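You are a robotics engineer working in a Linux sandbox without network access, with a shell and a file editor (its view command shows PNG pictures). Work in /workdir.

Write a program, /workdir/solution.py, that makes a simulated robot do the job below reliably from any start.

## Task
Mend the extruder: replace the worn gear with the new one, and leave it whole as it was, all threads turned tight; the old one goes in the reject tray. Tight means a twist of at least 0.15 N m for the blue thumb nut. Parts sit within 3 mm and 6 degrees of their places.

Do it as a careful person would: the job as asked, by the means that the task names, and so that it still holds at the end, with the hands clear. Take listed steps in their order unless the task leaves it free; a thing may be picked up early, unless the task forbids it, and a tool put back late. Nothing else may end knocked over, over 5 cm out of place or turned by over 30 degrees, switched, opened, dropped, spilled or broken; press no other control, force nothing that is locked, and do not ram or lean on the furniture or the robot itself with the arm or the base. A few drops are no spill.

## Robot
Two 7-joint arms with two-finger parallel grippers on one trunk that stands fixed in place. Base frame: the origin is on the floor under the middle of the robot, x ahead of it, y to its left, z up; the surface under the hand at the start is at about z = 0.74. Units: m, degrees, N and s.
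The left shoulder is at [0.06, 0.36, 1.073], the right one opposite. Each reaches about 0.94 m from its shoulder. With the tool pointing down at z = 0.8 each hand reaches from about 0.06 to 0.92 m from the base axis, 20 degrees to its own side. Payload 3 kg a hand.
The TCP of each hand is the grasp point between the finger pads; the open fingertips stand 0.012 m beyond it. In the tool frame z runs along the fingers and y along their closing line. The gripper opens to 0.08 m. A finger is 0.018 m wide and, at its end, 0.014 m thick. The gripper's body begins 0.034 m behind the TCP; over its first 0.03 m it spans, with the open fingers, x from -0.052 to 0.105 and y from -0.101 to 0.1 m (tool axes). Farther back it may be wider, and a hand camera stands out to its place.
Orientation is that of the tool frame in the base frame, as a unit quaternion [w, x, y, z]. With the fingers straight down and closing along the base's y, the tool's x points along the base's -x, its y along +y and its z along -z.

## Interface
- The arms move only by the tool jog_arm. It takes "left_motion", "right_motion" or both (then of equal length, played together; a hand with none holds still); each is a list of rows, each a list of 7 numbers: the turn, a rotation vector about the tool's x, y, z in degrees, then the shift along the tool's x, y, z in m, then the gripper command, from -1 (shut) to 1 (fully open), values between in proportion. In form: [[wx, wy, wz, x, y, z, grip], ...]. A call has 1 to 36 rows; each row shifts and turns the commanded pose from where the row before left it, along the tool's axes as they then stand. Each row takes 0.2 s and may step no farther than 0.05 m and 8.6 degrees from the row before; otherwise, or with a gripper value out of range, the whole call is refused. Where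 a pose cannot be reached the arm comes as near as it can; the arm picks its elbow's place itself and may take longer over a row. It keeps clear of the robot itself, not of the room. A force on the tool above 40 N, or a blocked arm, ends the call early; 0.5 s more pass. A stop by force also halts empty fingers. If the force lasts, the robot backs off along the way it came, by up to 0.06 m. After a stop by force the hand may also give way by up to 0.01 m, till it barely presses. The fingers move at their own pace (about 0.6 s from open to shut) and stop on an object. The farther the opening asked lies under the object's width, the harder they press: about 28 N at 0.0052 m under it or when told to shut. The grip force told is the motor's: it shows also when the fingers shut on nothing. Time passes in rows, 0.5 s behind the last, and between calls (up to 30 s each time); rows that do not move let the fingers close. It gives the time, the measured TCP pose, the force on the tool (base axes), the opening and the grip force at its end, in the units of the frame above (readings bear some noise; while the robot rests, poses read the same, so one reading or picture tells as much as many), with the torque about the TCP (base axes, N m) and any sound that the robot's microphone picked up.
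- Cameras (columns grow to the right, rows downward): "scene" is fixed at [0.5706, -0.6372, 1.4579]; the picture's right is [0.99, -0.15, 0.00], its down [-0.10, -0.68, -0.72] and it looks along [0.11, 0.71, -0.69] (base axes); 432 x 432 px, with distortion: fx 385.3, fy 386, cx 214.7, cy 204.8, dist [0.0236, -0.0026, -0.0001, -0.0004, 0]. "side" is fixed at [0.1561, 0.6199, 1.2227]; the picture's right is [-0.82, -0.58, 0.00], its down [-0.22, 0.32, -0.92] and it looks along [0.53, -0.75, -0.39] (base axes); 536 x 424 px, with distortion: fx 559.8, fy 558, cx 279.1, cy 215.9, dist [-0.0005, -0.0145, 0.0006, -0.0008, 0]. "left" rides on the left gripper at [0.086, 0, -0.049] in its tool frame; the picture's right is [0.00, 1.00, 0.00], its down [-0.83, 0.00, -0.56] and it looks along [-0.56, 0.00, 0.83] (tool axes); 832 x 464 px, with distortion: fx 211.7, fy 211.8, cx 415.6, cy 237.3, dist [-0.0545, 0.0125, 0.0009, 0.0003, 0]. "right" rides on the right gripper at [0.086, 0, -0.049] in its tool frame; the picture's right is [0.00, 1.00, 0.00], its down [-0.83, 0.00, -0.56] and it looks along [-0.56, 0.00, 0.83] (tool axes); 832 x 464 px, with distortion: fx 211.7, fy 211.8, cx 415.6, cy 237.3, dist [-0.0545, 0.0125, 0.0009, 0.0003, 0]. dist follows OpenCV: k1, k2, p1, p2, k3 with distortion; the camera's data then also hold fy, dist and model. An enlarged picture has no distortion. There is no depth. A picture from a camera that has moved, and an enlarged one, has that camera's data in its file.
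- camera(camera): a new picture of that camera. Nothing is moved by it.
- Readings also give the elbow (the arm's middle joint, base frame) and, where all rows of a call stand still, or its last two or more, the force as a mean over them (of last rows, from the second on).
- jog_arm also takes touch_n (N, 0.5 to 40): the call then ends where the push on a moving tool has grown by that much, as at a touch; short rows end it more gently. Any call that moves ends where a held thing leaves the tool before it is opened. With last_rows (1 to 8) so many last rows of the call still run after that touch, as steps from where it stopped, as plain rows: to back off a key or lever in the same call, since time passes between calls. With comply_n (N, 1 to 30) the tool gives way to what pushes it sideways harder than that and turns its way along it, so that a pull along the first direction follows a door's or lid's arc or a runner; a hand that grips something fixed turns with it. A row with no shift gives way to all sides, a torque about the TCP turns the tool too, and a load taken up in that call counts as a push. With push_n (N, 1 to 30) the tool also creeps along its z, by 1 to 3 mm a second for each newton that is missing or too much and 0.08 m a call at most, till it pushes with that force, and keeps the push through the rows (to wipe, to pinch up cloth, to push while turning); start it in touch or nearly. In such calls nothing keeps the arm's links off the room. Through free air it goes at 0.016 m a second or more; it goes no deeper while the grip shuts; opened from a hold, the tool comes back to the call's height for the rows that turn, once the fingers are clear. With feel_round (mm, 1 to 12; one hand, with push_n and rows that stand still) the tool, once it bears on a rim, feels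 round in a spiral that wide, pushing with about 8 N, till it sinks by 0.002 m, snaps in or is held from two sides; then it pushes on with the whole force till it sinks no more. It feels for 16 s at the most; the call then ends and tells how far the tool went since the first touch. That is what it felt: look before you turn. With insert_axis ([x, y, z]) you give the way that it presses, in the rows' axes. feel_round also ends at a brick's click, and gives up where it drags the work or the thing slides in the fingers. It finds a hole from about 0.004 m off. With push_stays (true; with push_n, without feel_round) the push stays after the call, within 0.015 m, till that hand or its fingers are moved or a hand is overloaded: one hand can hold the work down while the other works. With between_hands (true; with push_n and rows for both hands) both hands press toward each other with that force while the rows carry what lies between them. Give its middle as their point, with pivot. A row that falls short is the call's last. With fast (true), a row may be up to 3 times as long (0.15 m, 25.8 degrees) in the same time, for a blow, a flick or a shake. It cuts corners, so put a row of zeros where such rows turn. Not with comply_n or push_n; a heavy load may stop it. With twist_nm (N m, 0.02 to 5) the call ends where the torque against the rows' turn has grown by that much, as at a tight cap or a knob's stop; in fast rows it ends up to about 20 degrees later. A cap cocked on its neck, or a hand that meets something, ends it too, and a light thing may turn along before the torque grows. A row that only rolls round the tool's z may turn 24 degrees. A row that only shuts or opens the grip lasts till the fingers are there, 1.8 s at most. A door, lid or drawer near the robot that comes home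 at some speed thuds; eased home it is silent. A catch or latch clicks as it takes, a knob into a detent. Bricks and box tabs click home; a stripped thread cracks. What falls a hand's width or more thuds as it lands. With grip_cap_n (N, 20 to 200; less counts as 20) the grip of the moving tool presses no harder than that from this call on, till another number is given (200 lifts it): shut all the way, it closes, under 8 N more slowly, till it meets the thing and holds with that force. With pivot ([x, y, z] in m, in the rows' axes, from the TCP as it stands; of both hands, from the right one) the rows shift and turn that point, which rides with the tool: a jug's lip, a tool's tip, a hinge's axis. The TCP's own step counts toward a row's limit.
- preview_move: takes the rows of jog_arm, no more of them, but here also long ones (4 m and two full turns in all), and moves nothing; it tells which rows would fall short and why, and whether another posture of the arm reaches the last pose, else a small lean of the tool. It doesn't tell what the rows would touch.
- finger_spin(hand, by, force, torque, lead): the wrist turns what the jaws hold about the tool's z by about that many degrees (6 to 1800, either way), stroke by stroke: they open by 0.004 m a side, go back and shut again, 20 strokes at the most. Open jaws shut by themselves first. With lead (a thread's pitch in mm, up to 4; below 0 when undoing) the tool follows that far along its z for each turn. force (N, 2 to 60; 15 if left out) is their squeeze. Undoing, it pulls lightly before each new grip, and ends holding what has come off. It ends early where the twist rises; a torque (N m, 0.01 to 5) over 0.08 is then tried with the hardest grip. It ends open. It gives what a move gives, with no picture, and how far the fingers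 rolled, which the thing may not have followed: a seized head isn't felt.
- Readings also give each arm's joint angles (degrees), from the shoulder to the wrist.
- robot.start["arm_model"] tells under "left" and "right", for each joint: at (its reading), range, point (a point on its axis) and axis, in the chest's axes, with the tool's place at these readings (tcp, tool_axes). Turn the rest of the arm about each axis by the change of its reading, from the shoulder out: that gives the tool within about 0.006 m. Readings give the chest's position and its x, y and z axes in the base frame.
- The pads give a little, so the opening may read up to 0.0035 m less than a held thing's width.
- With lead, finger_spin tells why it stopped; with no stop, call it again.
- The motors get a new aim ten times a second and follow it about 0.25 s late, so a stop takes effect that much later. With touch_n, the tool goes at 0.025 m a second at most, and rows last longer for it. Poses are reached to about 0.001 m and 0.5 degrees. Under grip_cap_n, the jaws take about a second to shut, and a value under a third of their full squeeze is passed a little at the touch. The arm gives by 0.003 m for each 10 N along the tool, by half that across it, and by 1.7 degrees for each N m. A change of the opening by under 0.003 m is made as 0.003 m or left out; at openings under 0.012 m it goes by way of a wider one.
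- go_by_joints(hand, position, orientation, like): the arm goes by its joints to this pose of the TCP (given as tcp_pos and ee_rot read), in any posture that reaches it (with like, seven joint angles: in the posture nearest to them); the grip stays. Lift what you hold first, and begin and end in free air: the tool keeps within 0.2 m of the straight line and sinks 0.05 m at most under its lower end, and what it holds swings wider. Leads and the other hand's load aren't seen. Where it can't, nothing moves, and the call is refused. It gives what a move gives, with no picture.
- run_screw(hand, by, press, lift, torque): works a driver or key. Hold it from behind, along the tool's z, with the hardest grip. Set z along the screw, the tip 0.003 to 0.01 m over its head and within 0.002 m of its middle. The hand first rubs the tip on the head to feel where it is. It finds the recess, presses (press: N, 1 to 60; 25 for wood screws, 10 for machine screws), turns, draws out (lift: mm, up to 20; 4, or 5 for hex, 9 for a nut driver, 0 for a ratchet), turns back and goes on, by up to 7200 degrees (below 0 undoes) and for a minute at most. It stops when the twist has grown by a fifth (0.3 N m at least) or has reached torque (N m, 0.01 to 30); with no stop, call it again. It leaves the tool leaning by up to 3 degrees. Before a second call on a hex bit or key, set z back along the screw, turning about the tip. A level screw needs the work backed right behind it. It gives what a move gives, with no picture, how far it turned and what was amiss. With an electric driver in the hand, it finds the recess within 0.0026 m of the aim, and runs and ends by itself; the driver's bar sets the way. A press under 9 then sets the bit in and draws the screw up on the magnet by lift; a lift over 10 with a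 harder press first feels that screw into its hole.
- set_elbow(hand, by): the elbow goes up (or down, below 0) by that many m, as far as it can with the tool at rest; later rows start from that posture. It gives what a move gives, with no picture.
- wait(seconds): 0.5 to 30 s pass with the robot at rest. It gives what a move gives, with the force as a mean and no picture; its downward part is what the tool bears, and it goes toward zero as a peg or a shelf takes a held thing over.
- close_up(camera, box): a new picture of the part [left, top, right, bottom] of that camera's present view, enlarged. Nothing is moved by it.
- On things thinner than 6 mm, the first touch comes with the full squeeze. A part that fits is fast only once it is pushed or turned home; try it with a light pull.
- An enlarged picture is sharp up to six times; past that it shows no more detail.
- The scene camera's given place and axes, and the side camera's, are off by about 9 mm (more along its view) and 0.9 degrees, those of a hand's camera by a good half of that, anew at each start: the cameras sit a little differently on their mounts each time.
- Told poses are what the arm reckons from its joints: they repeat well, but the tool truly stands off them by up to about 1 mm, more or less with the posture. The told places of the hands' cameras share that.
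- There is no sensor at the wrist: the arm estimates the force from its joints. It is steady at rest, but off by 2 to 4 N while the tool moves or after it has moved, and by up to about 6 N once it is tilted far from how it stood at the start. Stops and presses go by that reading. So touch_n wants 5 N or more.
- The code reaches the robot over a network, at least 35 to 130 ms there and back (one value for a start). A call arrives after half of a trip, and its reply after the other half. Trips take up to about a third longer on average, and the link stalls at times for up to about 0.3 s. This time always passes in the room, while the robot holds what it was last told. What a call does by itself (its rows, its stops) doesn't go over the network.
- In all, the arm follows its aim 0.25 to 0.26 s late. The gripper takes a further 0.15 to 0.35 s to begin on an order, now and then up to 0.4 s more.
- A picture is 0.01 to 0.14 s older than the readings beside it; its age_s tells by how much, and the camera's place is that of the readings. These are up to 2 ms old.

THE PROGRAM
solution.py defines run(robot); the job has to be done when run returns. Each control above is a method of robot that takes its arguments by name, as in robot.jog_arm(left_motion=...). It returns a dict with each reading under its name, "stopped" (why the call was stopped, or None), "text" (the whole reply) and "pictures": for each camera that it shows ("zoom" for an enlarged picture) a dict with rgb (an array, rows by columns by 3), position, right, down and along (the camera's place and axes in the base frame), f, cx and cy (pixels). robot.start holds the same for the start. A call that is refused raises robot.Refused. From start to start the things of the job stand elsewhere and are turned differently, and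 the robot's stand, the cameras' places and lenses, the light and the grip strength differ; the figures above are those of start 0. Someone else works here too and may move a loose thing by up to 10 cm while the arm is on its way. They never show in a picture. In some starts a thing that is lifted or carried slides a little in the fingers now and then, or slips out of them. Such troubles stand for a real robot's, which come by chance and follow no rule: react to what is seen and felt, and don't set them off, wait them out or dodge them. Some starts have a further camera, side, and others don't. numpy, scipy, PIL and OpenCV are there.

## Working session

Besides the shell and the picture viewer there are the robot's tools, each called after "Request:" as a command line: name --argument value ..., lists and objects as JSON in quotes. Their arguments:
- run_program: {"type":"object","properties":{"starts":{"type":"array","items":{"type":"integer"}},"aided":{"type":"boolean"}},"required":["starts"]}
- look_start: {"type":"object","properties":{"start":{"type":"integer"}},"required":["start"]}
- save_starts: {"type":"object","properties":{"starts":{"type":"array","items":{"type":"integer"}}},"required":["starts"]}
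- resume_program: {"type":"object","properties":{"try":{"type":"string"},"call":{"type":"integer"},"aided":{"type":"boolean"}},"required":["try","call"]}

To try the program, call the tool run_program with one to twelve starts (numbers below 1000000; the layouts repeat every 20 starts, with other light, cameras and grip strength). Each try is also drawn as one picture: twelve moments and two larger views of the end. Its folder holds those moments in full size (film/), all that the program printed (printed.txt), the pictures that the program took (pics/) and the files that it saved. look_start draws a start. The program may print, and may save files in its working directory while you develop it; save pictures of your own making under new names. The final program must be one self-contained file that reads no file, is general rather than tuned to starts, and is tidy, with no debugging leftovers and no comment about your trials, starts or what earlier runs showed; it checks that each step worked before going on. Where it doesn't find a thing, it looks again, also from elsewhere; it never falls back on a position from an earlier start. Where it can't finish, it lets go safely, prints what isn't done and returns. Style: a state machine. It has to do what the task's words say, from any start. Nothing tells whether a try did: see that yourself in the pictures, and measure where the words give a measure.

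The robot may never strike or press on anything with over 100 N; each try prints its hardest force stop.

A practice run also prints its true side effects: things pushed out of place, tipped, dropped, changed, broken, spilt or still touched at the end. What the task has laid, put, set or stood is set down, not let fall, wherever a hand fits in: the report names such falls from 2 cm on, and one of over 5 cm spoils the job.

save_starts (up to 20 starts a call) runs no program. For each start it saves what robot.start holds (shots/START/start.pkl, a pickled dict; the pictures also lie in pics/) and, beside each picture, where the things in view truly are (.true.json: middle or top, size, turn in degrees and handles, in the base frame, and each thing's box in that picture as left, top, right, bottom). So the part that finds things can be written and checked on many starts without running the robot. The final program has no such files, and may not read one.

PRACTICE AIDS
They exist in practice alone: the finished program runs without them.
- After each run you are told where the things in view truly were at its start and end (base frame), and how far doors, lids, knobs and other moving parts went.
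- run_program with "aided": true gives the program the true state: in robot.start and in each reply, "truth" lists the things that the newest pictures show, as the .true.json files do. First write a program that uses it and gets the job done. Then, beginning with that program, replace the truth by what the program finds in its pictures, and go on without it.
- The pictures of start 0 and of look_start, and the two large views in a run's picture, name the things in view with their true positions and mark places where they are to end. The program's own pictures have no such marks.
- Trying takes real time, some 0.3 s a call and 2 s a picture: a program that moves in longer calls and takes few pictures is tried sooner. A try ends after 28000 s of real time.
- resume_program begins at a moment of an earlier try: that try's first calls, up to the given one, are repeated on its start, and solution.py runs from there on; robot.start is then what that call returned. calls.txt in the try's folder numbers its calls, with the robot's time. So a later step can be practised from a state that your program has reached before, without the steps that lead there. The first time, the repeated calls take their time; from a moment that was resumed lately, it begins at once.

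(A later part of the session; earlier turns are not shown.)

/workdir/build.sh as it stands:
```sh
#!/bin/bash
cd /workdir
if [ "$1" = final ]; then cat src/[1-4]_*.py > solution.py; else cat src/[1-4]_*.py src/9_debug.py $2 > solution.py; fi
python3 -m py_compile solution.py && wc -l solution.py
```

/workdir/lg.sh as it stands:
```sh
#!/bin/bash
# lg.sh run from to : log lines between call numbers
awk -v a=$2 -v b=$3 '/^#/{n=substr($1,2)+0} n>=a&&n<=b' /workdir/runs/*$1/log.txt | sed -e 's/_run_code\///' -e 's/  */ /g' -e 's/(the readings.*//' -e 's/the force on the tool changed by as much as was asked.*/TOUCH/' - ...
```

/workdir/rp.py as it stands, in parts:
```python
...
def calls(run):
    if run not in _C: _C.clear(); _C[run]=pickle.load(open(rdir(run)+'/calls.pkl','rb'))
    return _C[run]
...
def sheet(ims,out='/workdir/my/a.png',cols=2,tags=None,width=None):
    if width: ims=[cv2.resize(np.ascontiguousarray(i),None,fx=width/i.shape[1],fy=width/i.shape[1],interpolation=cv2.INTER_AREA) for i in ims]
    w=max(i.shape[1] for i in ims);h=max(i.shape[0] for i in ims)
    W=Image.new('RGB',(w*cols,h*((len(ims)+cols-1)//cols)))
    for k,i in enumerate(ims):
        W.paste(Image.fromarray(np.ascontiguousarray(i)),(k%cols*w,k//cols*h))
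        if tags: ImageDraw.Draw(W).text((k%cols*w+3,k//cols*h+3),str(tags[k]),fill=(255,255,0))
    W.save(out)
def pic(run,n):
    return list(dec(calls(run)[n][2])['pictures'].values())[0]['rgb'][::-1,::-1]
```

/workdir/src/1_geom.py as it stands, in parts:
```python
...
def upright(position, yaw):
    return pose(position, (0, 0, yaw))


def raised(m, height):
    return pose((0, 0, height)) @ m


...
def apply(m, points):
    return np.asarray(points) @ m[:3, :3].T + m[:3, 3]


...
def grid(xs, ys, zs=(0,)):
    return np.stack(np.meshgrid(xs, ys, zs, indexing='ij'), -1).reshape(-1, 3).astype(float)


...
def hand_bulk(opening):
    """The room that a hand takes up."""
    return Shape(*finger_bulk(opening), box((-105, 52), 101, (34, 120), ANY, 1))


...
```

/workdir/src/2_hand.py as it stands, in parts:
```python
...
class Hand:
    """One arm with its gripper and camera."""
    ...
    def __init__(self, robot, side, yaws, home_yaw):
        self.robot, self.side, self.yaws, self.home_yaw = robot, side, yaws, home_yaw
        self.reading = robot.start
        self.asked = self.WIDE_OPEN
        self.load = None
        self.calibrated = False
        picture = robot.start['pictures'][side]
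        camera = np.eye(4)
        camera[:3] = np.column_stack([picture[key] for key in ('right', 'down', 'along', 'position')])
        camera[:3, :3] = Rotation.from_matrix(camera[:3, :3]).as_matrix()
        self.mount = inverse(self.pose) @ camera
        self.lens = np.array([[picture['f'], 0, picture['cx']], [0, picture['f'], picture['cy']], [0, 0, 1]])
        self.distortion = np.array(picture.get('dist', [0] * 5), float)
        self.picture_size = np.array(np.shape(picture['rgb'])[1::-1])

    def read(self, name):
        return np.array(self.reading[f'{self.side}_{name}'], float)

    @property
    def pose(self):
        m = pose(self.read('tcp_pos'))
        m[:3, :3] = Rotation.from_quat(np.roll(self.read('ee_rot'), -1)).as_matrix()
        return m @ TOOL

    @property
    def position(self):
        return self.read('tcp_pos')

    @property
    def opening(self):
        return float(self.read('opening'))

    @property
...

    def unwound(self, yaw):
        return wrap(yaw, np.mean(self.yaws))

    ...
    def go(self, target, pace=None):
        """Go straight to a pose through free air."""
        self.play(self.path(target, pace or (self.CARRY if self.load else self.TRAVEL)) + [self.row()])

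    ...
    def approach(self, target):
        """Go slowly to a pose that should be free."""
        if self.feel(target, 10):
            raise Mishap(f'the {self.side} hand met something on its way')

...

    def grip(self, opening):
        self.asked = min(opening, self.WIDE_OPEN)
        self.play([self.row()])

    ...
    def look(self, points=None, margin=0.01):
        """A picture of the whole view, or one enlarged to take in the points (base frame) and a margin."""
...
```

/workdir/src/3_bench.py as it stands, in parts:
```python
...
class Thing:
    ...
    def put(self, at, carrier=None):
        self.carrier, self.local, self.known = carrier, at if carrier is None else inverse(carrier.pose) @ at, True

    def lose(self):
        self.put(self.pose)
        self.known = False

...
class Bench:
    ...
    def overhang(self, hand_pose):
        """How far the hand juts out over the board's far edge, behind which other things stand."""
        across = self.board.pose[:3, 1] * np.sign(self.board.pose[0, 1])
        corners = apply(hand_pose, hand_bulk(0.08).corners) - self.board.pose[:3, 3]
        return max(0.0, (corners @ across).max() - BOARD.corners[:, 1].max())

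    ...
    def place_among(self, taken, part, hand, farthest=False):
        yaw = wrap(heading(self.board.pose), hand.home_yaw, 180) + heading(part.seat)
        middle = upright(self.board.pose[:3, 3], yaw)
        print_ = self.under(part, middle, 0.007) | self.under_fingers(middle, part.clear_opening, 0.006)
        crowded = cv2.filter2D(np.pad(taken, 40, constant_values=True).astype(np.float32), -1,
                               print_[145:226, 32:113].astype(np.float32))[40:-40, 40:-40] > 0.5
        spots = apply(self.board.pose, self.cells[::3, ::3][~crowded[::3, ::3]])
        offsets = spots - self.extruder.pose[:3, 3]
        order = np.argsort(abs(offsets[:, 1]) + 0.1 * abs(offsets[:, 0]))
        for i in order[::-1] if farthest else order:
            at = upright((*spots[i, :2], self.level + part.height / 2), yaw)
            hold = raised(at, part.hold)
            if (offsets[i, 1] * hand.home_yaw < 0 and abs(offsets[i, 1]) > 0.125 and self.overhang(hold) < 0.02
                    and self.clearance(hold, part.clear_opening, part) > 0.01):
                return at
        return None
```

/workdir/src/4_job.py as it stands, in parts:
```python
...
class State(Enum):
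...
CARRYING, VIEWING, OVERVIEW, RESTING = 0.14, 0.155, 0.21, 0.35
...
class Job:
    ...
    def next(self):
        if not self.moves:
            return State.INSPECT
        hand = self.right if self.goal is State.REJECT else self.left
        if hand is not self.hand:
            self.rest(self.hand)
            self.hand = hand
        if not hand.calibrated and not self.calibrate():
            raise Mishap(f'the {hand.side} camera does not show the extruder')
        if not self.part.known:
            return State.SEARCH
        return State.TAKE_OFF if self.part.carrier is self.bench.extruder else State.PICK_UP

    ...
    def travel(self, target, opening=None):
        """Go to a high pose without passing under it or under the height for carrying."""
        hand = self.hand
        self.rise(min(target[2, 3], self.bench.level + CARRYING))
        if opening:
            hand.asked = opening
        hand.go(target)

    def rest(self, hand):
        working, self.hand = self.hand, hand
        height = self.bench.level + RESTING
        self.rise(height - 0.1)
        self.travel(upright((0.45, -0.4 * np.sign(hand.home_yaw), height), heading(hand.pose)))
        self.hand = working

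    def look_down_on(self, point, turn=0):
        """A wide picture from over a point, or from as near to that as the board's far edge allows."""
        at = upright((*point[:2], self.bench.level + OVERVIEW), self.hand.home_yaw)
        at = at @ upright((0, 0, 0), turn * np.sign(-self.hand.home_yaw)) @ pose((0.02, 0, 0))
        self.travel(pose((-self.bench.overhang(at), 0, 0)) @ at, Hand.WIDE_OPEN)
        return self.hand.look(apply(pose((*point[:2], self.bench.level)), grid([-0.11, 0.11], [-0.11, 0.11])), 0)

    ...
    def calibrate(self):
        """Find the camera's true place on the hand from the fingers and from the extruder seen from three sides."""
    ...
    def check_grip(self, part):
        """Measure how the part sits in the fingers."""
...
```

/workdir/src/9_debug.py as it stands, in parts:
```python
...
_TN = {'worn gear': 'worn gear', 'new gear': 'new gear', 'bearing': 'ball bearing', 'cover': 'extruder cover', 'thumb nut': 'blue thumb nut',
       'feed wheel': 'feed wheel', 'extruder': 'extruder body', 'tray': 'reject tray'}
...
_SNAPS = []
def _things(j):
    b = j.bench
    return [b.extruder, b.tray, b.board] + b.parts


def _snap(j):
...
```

```bash
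cd /workdir && python3 - <<'E'
from rp import *
ims=[pic('015_start21',210),pic('015_start21',193),pic('015_start18',85),pic('015_start18',98)]
print([i.shape for i in ims])
sheet(ims,cols=2,width=640)
E
./lg.sh 015_start39 225 262 | grep -v sup | cut -c1-150
```

```text
#225 375s close_on/close_on/grip r [596.7, 23.2, 768.6] y90.2 j7 -54.2 F [-0.1, -0.1, 1.0] Mz -0.03 op 0.0167 35.9 
#226 380s pick_up/lift/feel r [596.0, 23.0, 888.7] y90.2 j7 -54.7 F [0.2, -0.2, -1.4] Mz 0.0 op 0.0167 36.3 
== reject worn gear attempts 1
#227 reject/check_grip/look close_up [340, 260, 478, 355]
 > check_grip None worn gear err [-0. 1.5 -0.3] yaw 90.2/-47.0 tilt 0.7/0 at [0.596, 0.022, 0.876] local [ 0.5 0. -0.5] [ 0. -0.5 -0. ]
#228 382s reject/travel/go r [564.3, -88.8, 958.3] y89.8 j7 -61.6 F [0.7, -0.9, -0.6] Mz -0.15 op 0.0167 35.4 
#229 reject/look close_up [0, 0, 832, 464]
 > find_tray True tray err [ 0.2 -0.2 0.4] yaw 89.9/-90.0 tilt 0.0/0 at [0.565, -0.09, 0.76]
#230 385s reject/travel/go r [565.7, -90.6, 888.8] y89.8 j7 -61.8 F [0.2, 0.0, 0.3] Mz 0.1 op 0.0167 35.9 
#231 388s reject/approach/feel r [565.4, -91.4, 833.1] y89.8 j7 -62.1 F [0.7, -0.6, -0.2] Mz -0.03 op 0.0167 36.0 
#232 reject/look close_up [0, 0, 832, 464]
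 > find_tray True tray err [-0.1 -1.6 0.4] yaw 90.0/-90.0 tilt 0.0/0 at [0.565, -0.09, 0.76]
#233 391s set_down/approach/feel r [565.8, -90.6, 778.0] y90.2 j7 -62.6 F [1.1, -1.0, 0.9] Mz 0.0 op 0.0167 36.2 
#234 393s reject/set_down/feel r [565.6, -90.6, 773.0] y90.2 j7 -62.6 F [1.8, -0.4, 0.1] Mz 0.07 op 0.0167 35.7 TOUCH
#235 394s set_down/let_go/grip r [565.6, -90.6, 772.9] y90.2 j7 -62.6 F [1.6, -0.3, -0.2] Mz 0.07 op 0.0319 0.1 
#236 396s set_down/rise/go r [565.1, -90.9, 818.3] y90.2 j7 -62.2 F [0.8, -0.8, -0.7] Mz -0.02 op 0.0319 0.1 
#237 set_down/see_loose/look close_up [341, 191, 480, 303]
 > see_loose True worn gear err [-0.6 -0.1 0.4] yaw 90.0/-47.0 tilt 0.0/0 at [0.566, -0.091, 0.76]
#238 400s rest/rise/go r [565.5, -91.0, 998.8] y90.2 j7 -61.7 F [0.2, 0.3, -2.1] Mz -0.13 op 0.0319 0.1 
#239 402s rest/travel/go r [449.4, -400.5, 1097.2] y90.1 j7 -87.7 F [0.9, -0.1, -0.7] Mz -0.07 op 0.0319 0.0 
== pick_up new gear attempts 0
#240 404s pick_up/travel/go l [594.4, 340.3, 887.4] y-89.9 j7 -85.1 F [1.6, -0.4, 0.3] Mz 0.14 op 0.0319 0.0 
#241 408s pick_up/approach/feel l [594.2, 339.4, 814.0] y-89.9 j7 -83.6 F [0.7, -1.3, 0.1] Mz 0.06 op 0.0319 0.1 
#242 pick_up/see_loose/look close_up [352, 206, 490, 311]
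 > see_loose True new gear err [0.2 0.1 0.4] yaw -90.0/-94.0 tilt 0.0/0 at [0.594, 0.34, 0.756]
#243 410s close_on/approach/feel l [594.6, 339.6, 789.4] y-90.3 j7 -83.0 F [2.6, -0.9, 0.9] Mz 0.1 op 0.0319 0.1 
#244 411s close_on/reach/go l [594.5, 340.5, 788.4] y-89.8 j7 -83.1 F [2.2, -0.2, -0.9] Mz 0.13 op 0.0319 0.1 
#245 412s close_on/reach/go l [594.2, 340.0, 789.0] y-90.2 j7 -82.5 F [1.5, -2.2, 0.7] Mz 0.16 op 0.0319 0.2 
#246 413s close_on/approach/feel l [594.1, 339.8, 768.8] y-89.7 j7 -82.0 F [0.2, -0.7, 0.5] Mz 0.14 op 0.0319 0.0 
#247 415s close_on/close_on/grip l [594.3, 339.8, 768.8] y-89.7 j7 -82.0 F [0.7, -0.6, 0.2] Mz 0.18 op 0.017 36.0 
#248 420s pick_up/lift/feel l [593.5, 339.8, 888.6] y-89.7 j7 -85.0 F [1.2, -1.0, 1.1] Mz 0.03 op 0.017 35.9 
== fit new gear attempts 0
#249 422s fit/travel/go l [634.6, 151.0, 902.9] y-91.0 j7 -65.7 F [1.5, -1.9, 0.5] Mz 0.13 op 0.017 36.2 
#250 fit/find_extruder/look close_up [351, 116, 490, 307]
 > find_extruder None extruder err [0.2 0.3 0.3] yaw -90.5/-91.0 tilt 0.0/0 at [0.635, 0.151, 0.799]
#251 fit/check_grip/look close_up [353, 278, 491, 362]
 > check_grip None new gear err [-0.4 -0.6 0.9] yaw -91.0/-95.0 tilt 1.1/0 at [0.635, 0.152, 0.89] local [-0.4 0. 0.5] [ 0. -1.2 -0. ]
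#252 424s fit/travel/go l [635.5, 151.0, 888.4] y-90.5 j7 -63.8 F [1.5, -1.2, 0.2] Mz 0.16 op 0.017 36.4 
#253 425s fit/approach/feel l [634.8, 150.7, 874.4] y-90.5 j7 -63.4 F [0.8, -1.1, -0.1] Mz 0.22 op 0.017 36.0 
#254 426s fit/reach/go l [635.0, 150.9, 874.9] y-90.4 j7 -63.4 F [1.7, -0.9, -0.1] Mz 0.22 op 0.017 35.3 
#255 427s fit/reach/go l [634.9, 150.8, 873.6] y-90.4 j7 -63.4 F [2.1, -1.6, -0.2] Mz 0.17 op 0.017 36.4 
#256 428s fit/reach/go l [636.3, 150.6, 874.5] y-90.4 j7 -63.4 F [1.5, -0.3, -0.4] Mz 0.12 op 0.017 36.5 
#257 429s fit/slide_on/feel l [636.0, 150.4, 870.9] y-90.4 j7 -63.3 F [1.5, 0.0, 0.1] Mz 0.02 op 0.017 36.7 TOUCH
#258 433s fit/slide_on l [635.5, 150.9, 822.7] y-90.5 j7 -62.0 F [0.7, -0.2, 1.9] Mz -0.02 op 0.017 36.1 it sank and bears again, or is held from two 
#259 434s fit/slide_on/feel l [635.5, 150.9, 822.7] y-90.5 j7 -61.9 F [1.2, -0.5, 0.4] Mz -0.02 op 0.017 35.9 TOUCH
#260 435s fit/let_go/grip l [635.5, 150.9, 822.7] y-90.5 j7 -61.9 F [1.2, -0.6, 0.7] Mz -0.02 op 0.0321 0.1 
#261 437s travel/rise/go l [635.7, 150.7, 887.7] y-90.4 j7 -63.6 F [2.4, -2.5, 0.7] Mz 0.02 op 0.0321 0.0 
#262 438s fit/travel/go l [635.4, 151.1, 903.9] y-90.5 j7 -64.8 F [2.5, -0.5, 0.6] Mz -0.07 op 0.0321 0.0 Traceback (most recent call last):
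  File "<stdin>", line 2, in <module>
  File "/workdir/rp.py", line 52, in pic
    return list(dec(calls(run)[n][2])['pictures'].values())[0]['rgb'][::-1,::-1]
           ~~~~~~~~~~~~~~~~~~~~~~~~~~~~~~~~~~~~~~~~~~~~~~~~^^^
IndexError: list index out of range
```

```bash
cd /workdir && ./lg.sh 015_start21 188 195 | grep -i look; ./lg.sh 015_start21 210 210; ./lg.sh 015_start39 205 222 | grep -v sup | cut -c1-150; python3 - <<'E'
from rp import *
L=calls('015_start21'); n=[i for i in range(185,196) if L[i][0]=='close_up'][-1]
ims=[pic('015_start21',210),pic('015_start21',n),pic('015_start18',85),pic('015_start18',98)]
print([i.shape for i in ims])
sheet(ims,cols=4,width=420)
E
```

```text
#189 take_off/find_extruder/look close_up [347, 106, 486, 301]
#190 take_off/see_on_pin/look close_up [347, 133, 486, 330]
#210 search/see_on_pin/look close_up [349, 138, 488, 332]
 sup [0.63]
 sup [0.63]
 > see_on_pin True cover err [ 22.7 -259.4 79.5] yaw -89.7/-90.0 tilt 0.0/0 at [0.562, 0.311, 0.752] seat [ 0.1 -0.3 0.9]
== take_off cover attempts 1
#205 350s close_on/reach/go r [635.2, 151.8, 822.4] y89.1 j7 -47.2 F [0.8, -1.3, 0.5] Mz 0.05 op 0.0319 0.0 
#206 351s close_on/close_on/grip r [635.3, 151.8, 822.5] y89.1 j7 -47.2 F [0.7, -1.3, 0.8] Mz 0.05 op 0.017 35.7 
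#207 354s take_off/lift/feel r [636.1, 152.0, 888.1] y89.1 j7 -47.1 F [-0.7, -0.5, -1.5] Mz -0.01 op 0.017 35.8 
== reject worn gear attempts 0
#208 reject/check_grip/look close_up [340, 259, 478, 354]
 > check_grip None worn gear err [ 0.1 -0.1 0.3] yaw 89.1/-90.0 tilt 0.2/0 at [0.636, 0.152, 0.875] local [-0. 0. -0.3] [-0. -0.3 0. ]
#209 356s reject/travel/go r [589.4, -4.1, 932.8] y89.7 j7 -56.2 F [2.1, -0.6, -0.9] Mz 0.03 op 0.0 27.4 the held thing left the tool; the commanded p
!! reject Mishap the worn gear slipped from the fingers
== recover worn gear attempts 1
#210 357s recover/grip r [589.5, -4.2, 933.0] y89.7 j7 -56.1 F [1.9, -0.7, -0.4] Mz 0.05 op 0.0119 0.0 
#211 359s _run_module_as_main/recover r [589.5, -4.2, 933.0] y89.7 j7 -56.1 F [1.8, -0.8, -0.4] Mz 0.07 op 0.0119 0.2 
== search worn gear attempts 1
#212 361s search/travel/go r [634.4, 152.2, 902.9] y89.6 j7 -47.4 F [0.0, -1.1, -0.2] Mz -0.1 op 0.0799 0.0 
#213 search/find_extruder/look close_up [342, 100, 480, 299]
 > find_extruder None extruder err [0.2 0.6 0.4] yaw -90.7/-91.0 tilt 0.0/0 at [0.635, 0.151, 0.799]
#214 search/see_on_pin/look close_up [340, 193, 478, 290]
 > see_on_pin False worn gear at [589.4 -4.1 920. ] known False truth [([0.597, 0.023, 0.756], 0)] seat [589.4 -4.1 858. ]
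#215 363s look_down_on/travel/go r [588.6, 16.3, 958.4] y89.6 j7 -53.8 F [0.4, -1.0, -0.8] Mz -0.04 op 0.0799 0.0 
#216 search/look_down_on/look close_up [289, 29, 530, 234]
#217 search/spot/look close_up [337, 140, 476, 217]
 > spot True worn gear err [-0.9 0.7 0.4] yaw 90.0/-47.0 tilt 0.0/0 at [0.597, 0.023, 0.756]
== pick_up worn gear attempts 1
#218 365s pick_up/travel/go r [596.5, 23.2, 888.2] y90.2 j7 -54.7 F [0.1, -0.7, 0.7] Mz -0.11 op 0.0324 0.1 
#219 369s pick_up/approach/feel r [596.7, 23.4, 813.6] y90.2 j7 -54.4 F [1.1, -0.7, 0.2] Mz -0.05 op 0.0324 0.0 
#220 pick_up/see_loose/look close_up [343, 190, 482, 303]
 > see_loose True worn gear err [-0.6 0.1 0.4] yaw 90.0/-47.0 tilt 0.0/0 at [0.597, 0.023, 0.756]
#221 371s close_on/approach/feel r [596.2, 22.9, 789.4] y90.2 j7 -54.3 F [0.1, -0.3, 0.9] Mz 0.04 op 0.0324 0.0 
#222 372s close_on/reach/go r [596.1, 23.0, 788.1] y89.6 j7 -53.9 F [0.2, -0.4, 1.5] Mz 0.07 op 0.0324 0.1 
[(461, 832, 3), (461, 832, 3), (461, 832, 3), (461, 832, 3)]
```

View /workdir/my/a.png

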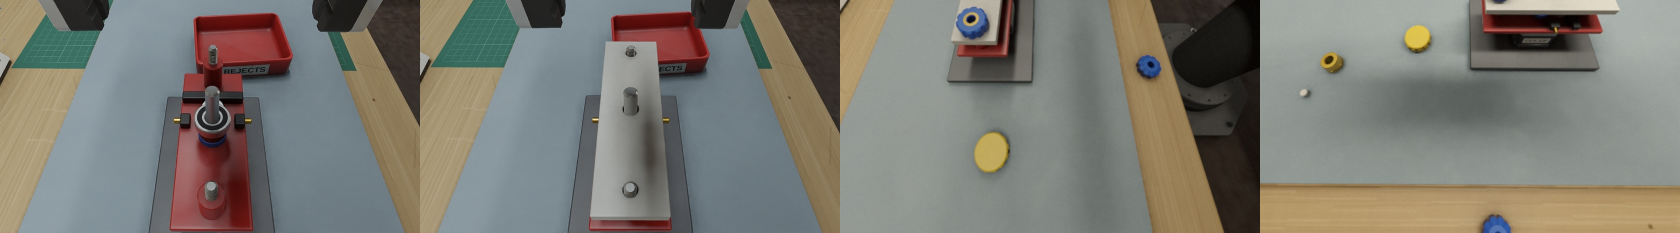

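```bash
cd /workdir && cp -r src src_015 && python3 - <<'E'
import re
def sub(f,a,b,n=1):
    s=open(f).read(); assert s.count(a)==n,(f,a,s.count(a)); open(f,'w').write(s.replace(a,b))
sub('src/2_hand.py',"""        self.calibrated = False
""","""        self.calibrated = False
        self.easy_posture = self.read('joint angles')
        self.shoulder = np.add(robot.start['chest position'], robot.start['arm_model'][side]['point'][0])
""")
sub('src/2_hand.py',"""    def unwound(self, yaw):
""","""    @property
    def contorted(self):
        \"\"\"Whether the upper arm has rolled so far that the wrist is short of room to turn.\"\"\"
        return abs(self.read('joint angles')[2]) > 45

    def unwound(self, yaw):
""")
sub('src/2_hand.py',"""    def grip(self, opening):
""","""    def straighten(self):
        \"\"\"Take up an easy posture at the same place, which has to be well up in free air.\"\"\"
        try:
            self.reading = self.robot.go_by_joints(hand=self.side, position=self.position.tolist(),
                                                   orientation=[0, 0, 1, 0], like=self.easy_posture.tolist())
        except self.robot.Refused as refusal:
            print(f'The {self.side} arm keeps its posture: {refusal}')

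    def grip(self, opening):
""")
sub('src/4_job.py',"""        if not hand.calibrated and not self.calibrate():
""","""        if hand.contorted:
            self.rest(hand)
            hand.straighten()
        if not hand.calibrated and not self.calibrate():
""")
sub('src/3_bench.py',"""        order = np.argsort(abs(offsets[:, 1]) + 0.1 * abs(offsets[:, 0]))
        for i in order[::-1] if farthest else order:
""","""        cramped = np.maximum(0, 0.44 - np.linalg.norm((spots - hand.shoulder)[:, :2], axis=1))
        for i in np.argsort((-1 if farthest else 1) * abs(offsets[:, 1]) + 0.2 * abs(offsets[:, 0]) + cramped):
""")
E
cat > src/x_drop2.py <<'E'


# ======== staged drops in odd attitudes, with pictures
_rng = None
_seen = []
def _drop(self):
    global _rng
    hand, part, bench = self.hand, self.hand.load, self.bench
    if _rng is None: _rng = np.random.default_rng(int(self.robot.start['left_tcp_pos'][0] * 1e4) + 1)
    side = np.sign(-hand.home_yaw)
    E = bench.extruder.pose[:3, 3]
    self.check_grip(part)
    lean = _rng.uniform(55, 100) if part.round else _rng.uniform(0, 60)
    spot = E + [_rng.uniform(-0.05, 0.06), side * _rng.uniform(0.07, 0.2) if side > 0 else -0.085, 0]
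    high = upright(spot + [0, 0, 0.25], hand.home_yaw)
    self.travel(high)
    turn = pose(turn=(0, -lean, 0))
    hand.go(high @ turn)
    at = high @ turn
    low = apply(at, hand_bulk(0.08).corners)[:, 2].min()
    hand.approach(raised(at, bench.level + 0.03 - low))
    hand.load = None; part.lose()
    hand.grip(part.width + 0.02)
    self.robot.wait(seconds=1.5)
    hand.go(at); hand.go(high)
    part.put(pose(spot)); part.known = False
    _SNAPS.append((self.robot.n, 'dropped', [_things(self).index(part)], _snap(self)))
    self.look_down_on(spot)
    hand.look()
    c = [t for t in self.robot.truth if t['name'] == _TN[part.name] and not (t['centre'][2] > 0.838 and t['tilt'] < 3)]
    c = [t for t in c if not any(np.linalg.norm(np.array(t['centre']) - q) < 0.004 for q in _seen)] or c
    print(part.name[:9], '#%d' % self.robot.n, 'lean %d' % lean, [(np.round((np.array(t['centre']) - E) * 1e3).astype(int).tolist(), t['tilt']) for t in c])
    if c and c[0]['centre'][2] > 0.7:
        p = np.array(c[0]['centre']); _seen.append(p)
        box = p + grid([-0.02, 0.02], [-0.02, 0.02]) * (1 if part.round else 3)
        hand.look(box)
        for t in (90, 0):
            at = upright((*p[:2], bench.level + VIEWING), hand.home_yaw + side * t) @ pose((0.02, 0, 0))
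            self.travel(pose((-bench.overhang(at), 0, 0)) @ at)
            hand.look(box)
    self.moves.pop(0)
    if part is bench.worn_gear:
        self.moves[:] = [(bench.new_gear, State.PARK), (bench.new_gear, State.FIT)]
    return State.NEXT if self.moves[0][1] is not State.FIT else State.END
Job.park = Job.reject = _drop
Job.recover = lambda self: State.END
Job.leave = lambda self: State.END
Hand.contorted = property(lambda s: abs(s.read('joint angles')[2]) > 20)
E
./build.sh x src/x_drop2.py; python3 - <<'E'
import numpy as np
exec(open('/workdir/src/1_geom.py').read())
H=upright((0,0,0),-90)@pose(turn=(0,-60,0)); print('hand z',H[:3,2].round(2),'camera dir',(-H[:3,0]).round(2))
E
```

```text
1607 solution.py
hand z [-0.    0.87  0.5 ] camera dir [-0.    0.5  -0.87]
```

```bash
cd /workdir && sed -i 's/_rng.uniform(0.07, 0.2)/_rng.uniform(0.11, 0.24)/; s/else -0.085, 0/else -0.095, 0/' src/x_drop2.py && ./build.sh x src/x_drop2.py
```

```text
1607 solution.py
```

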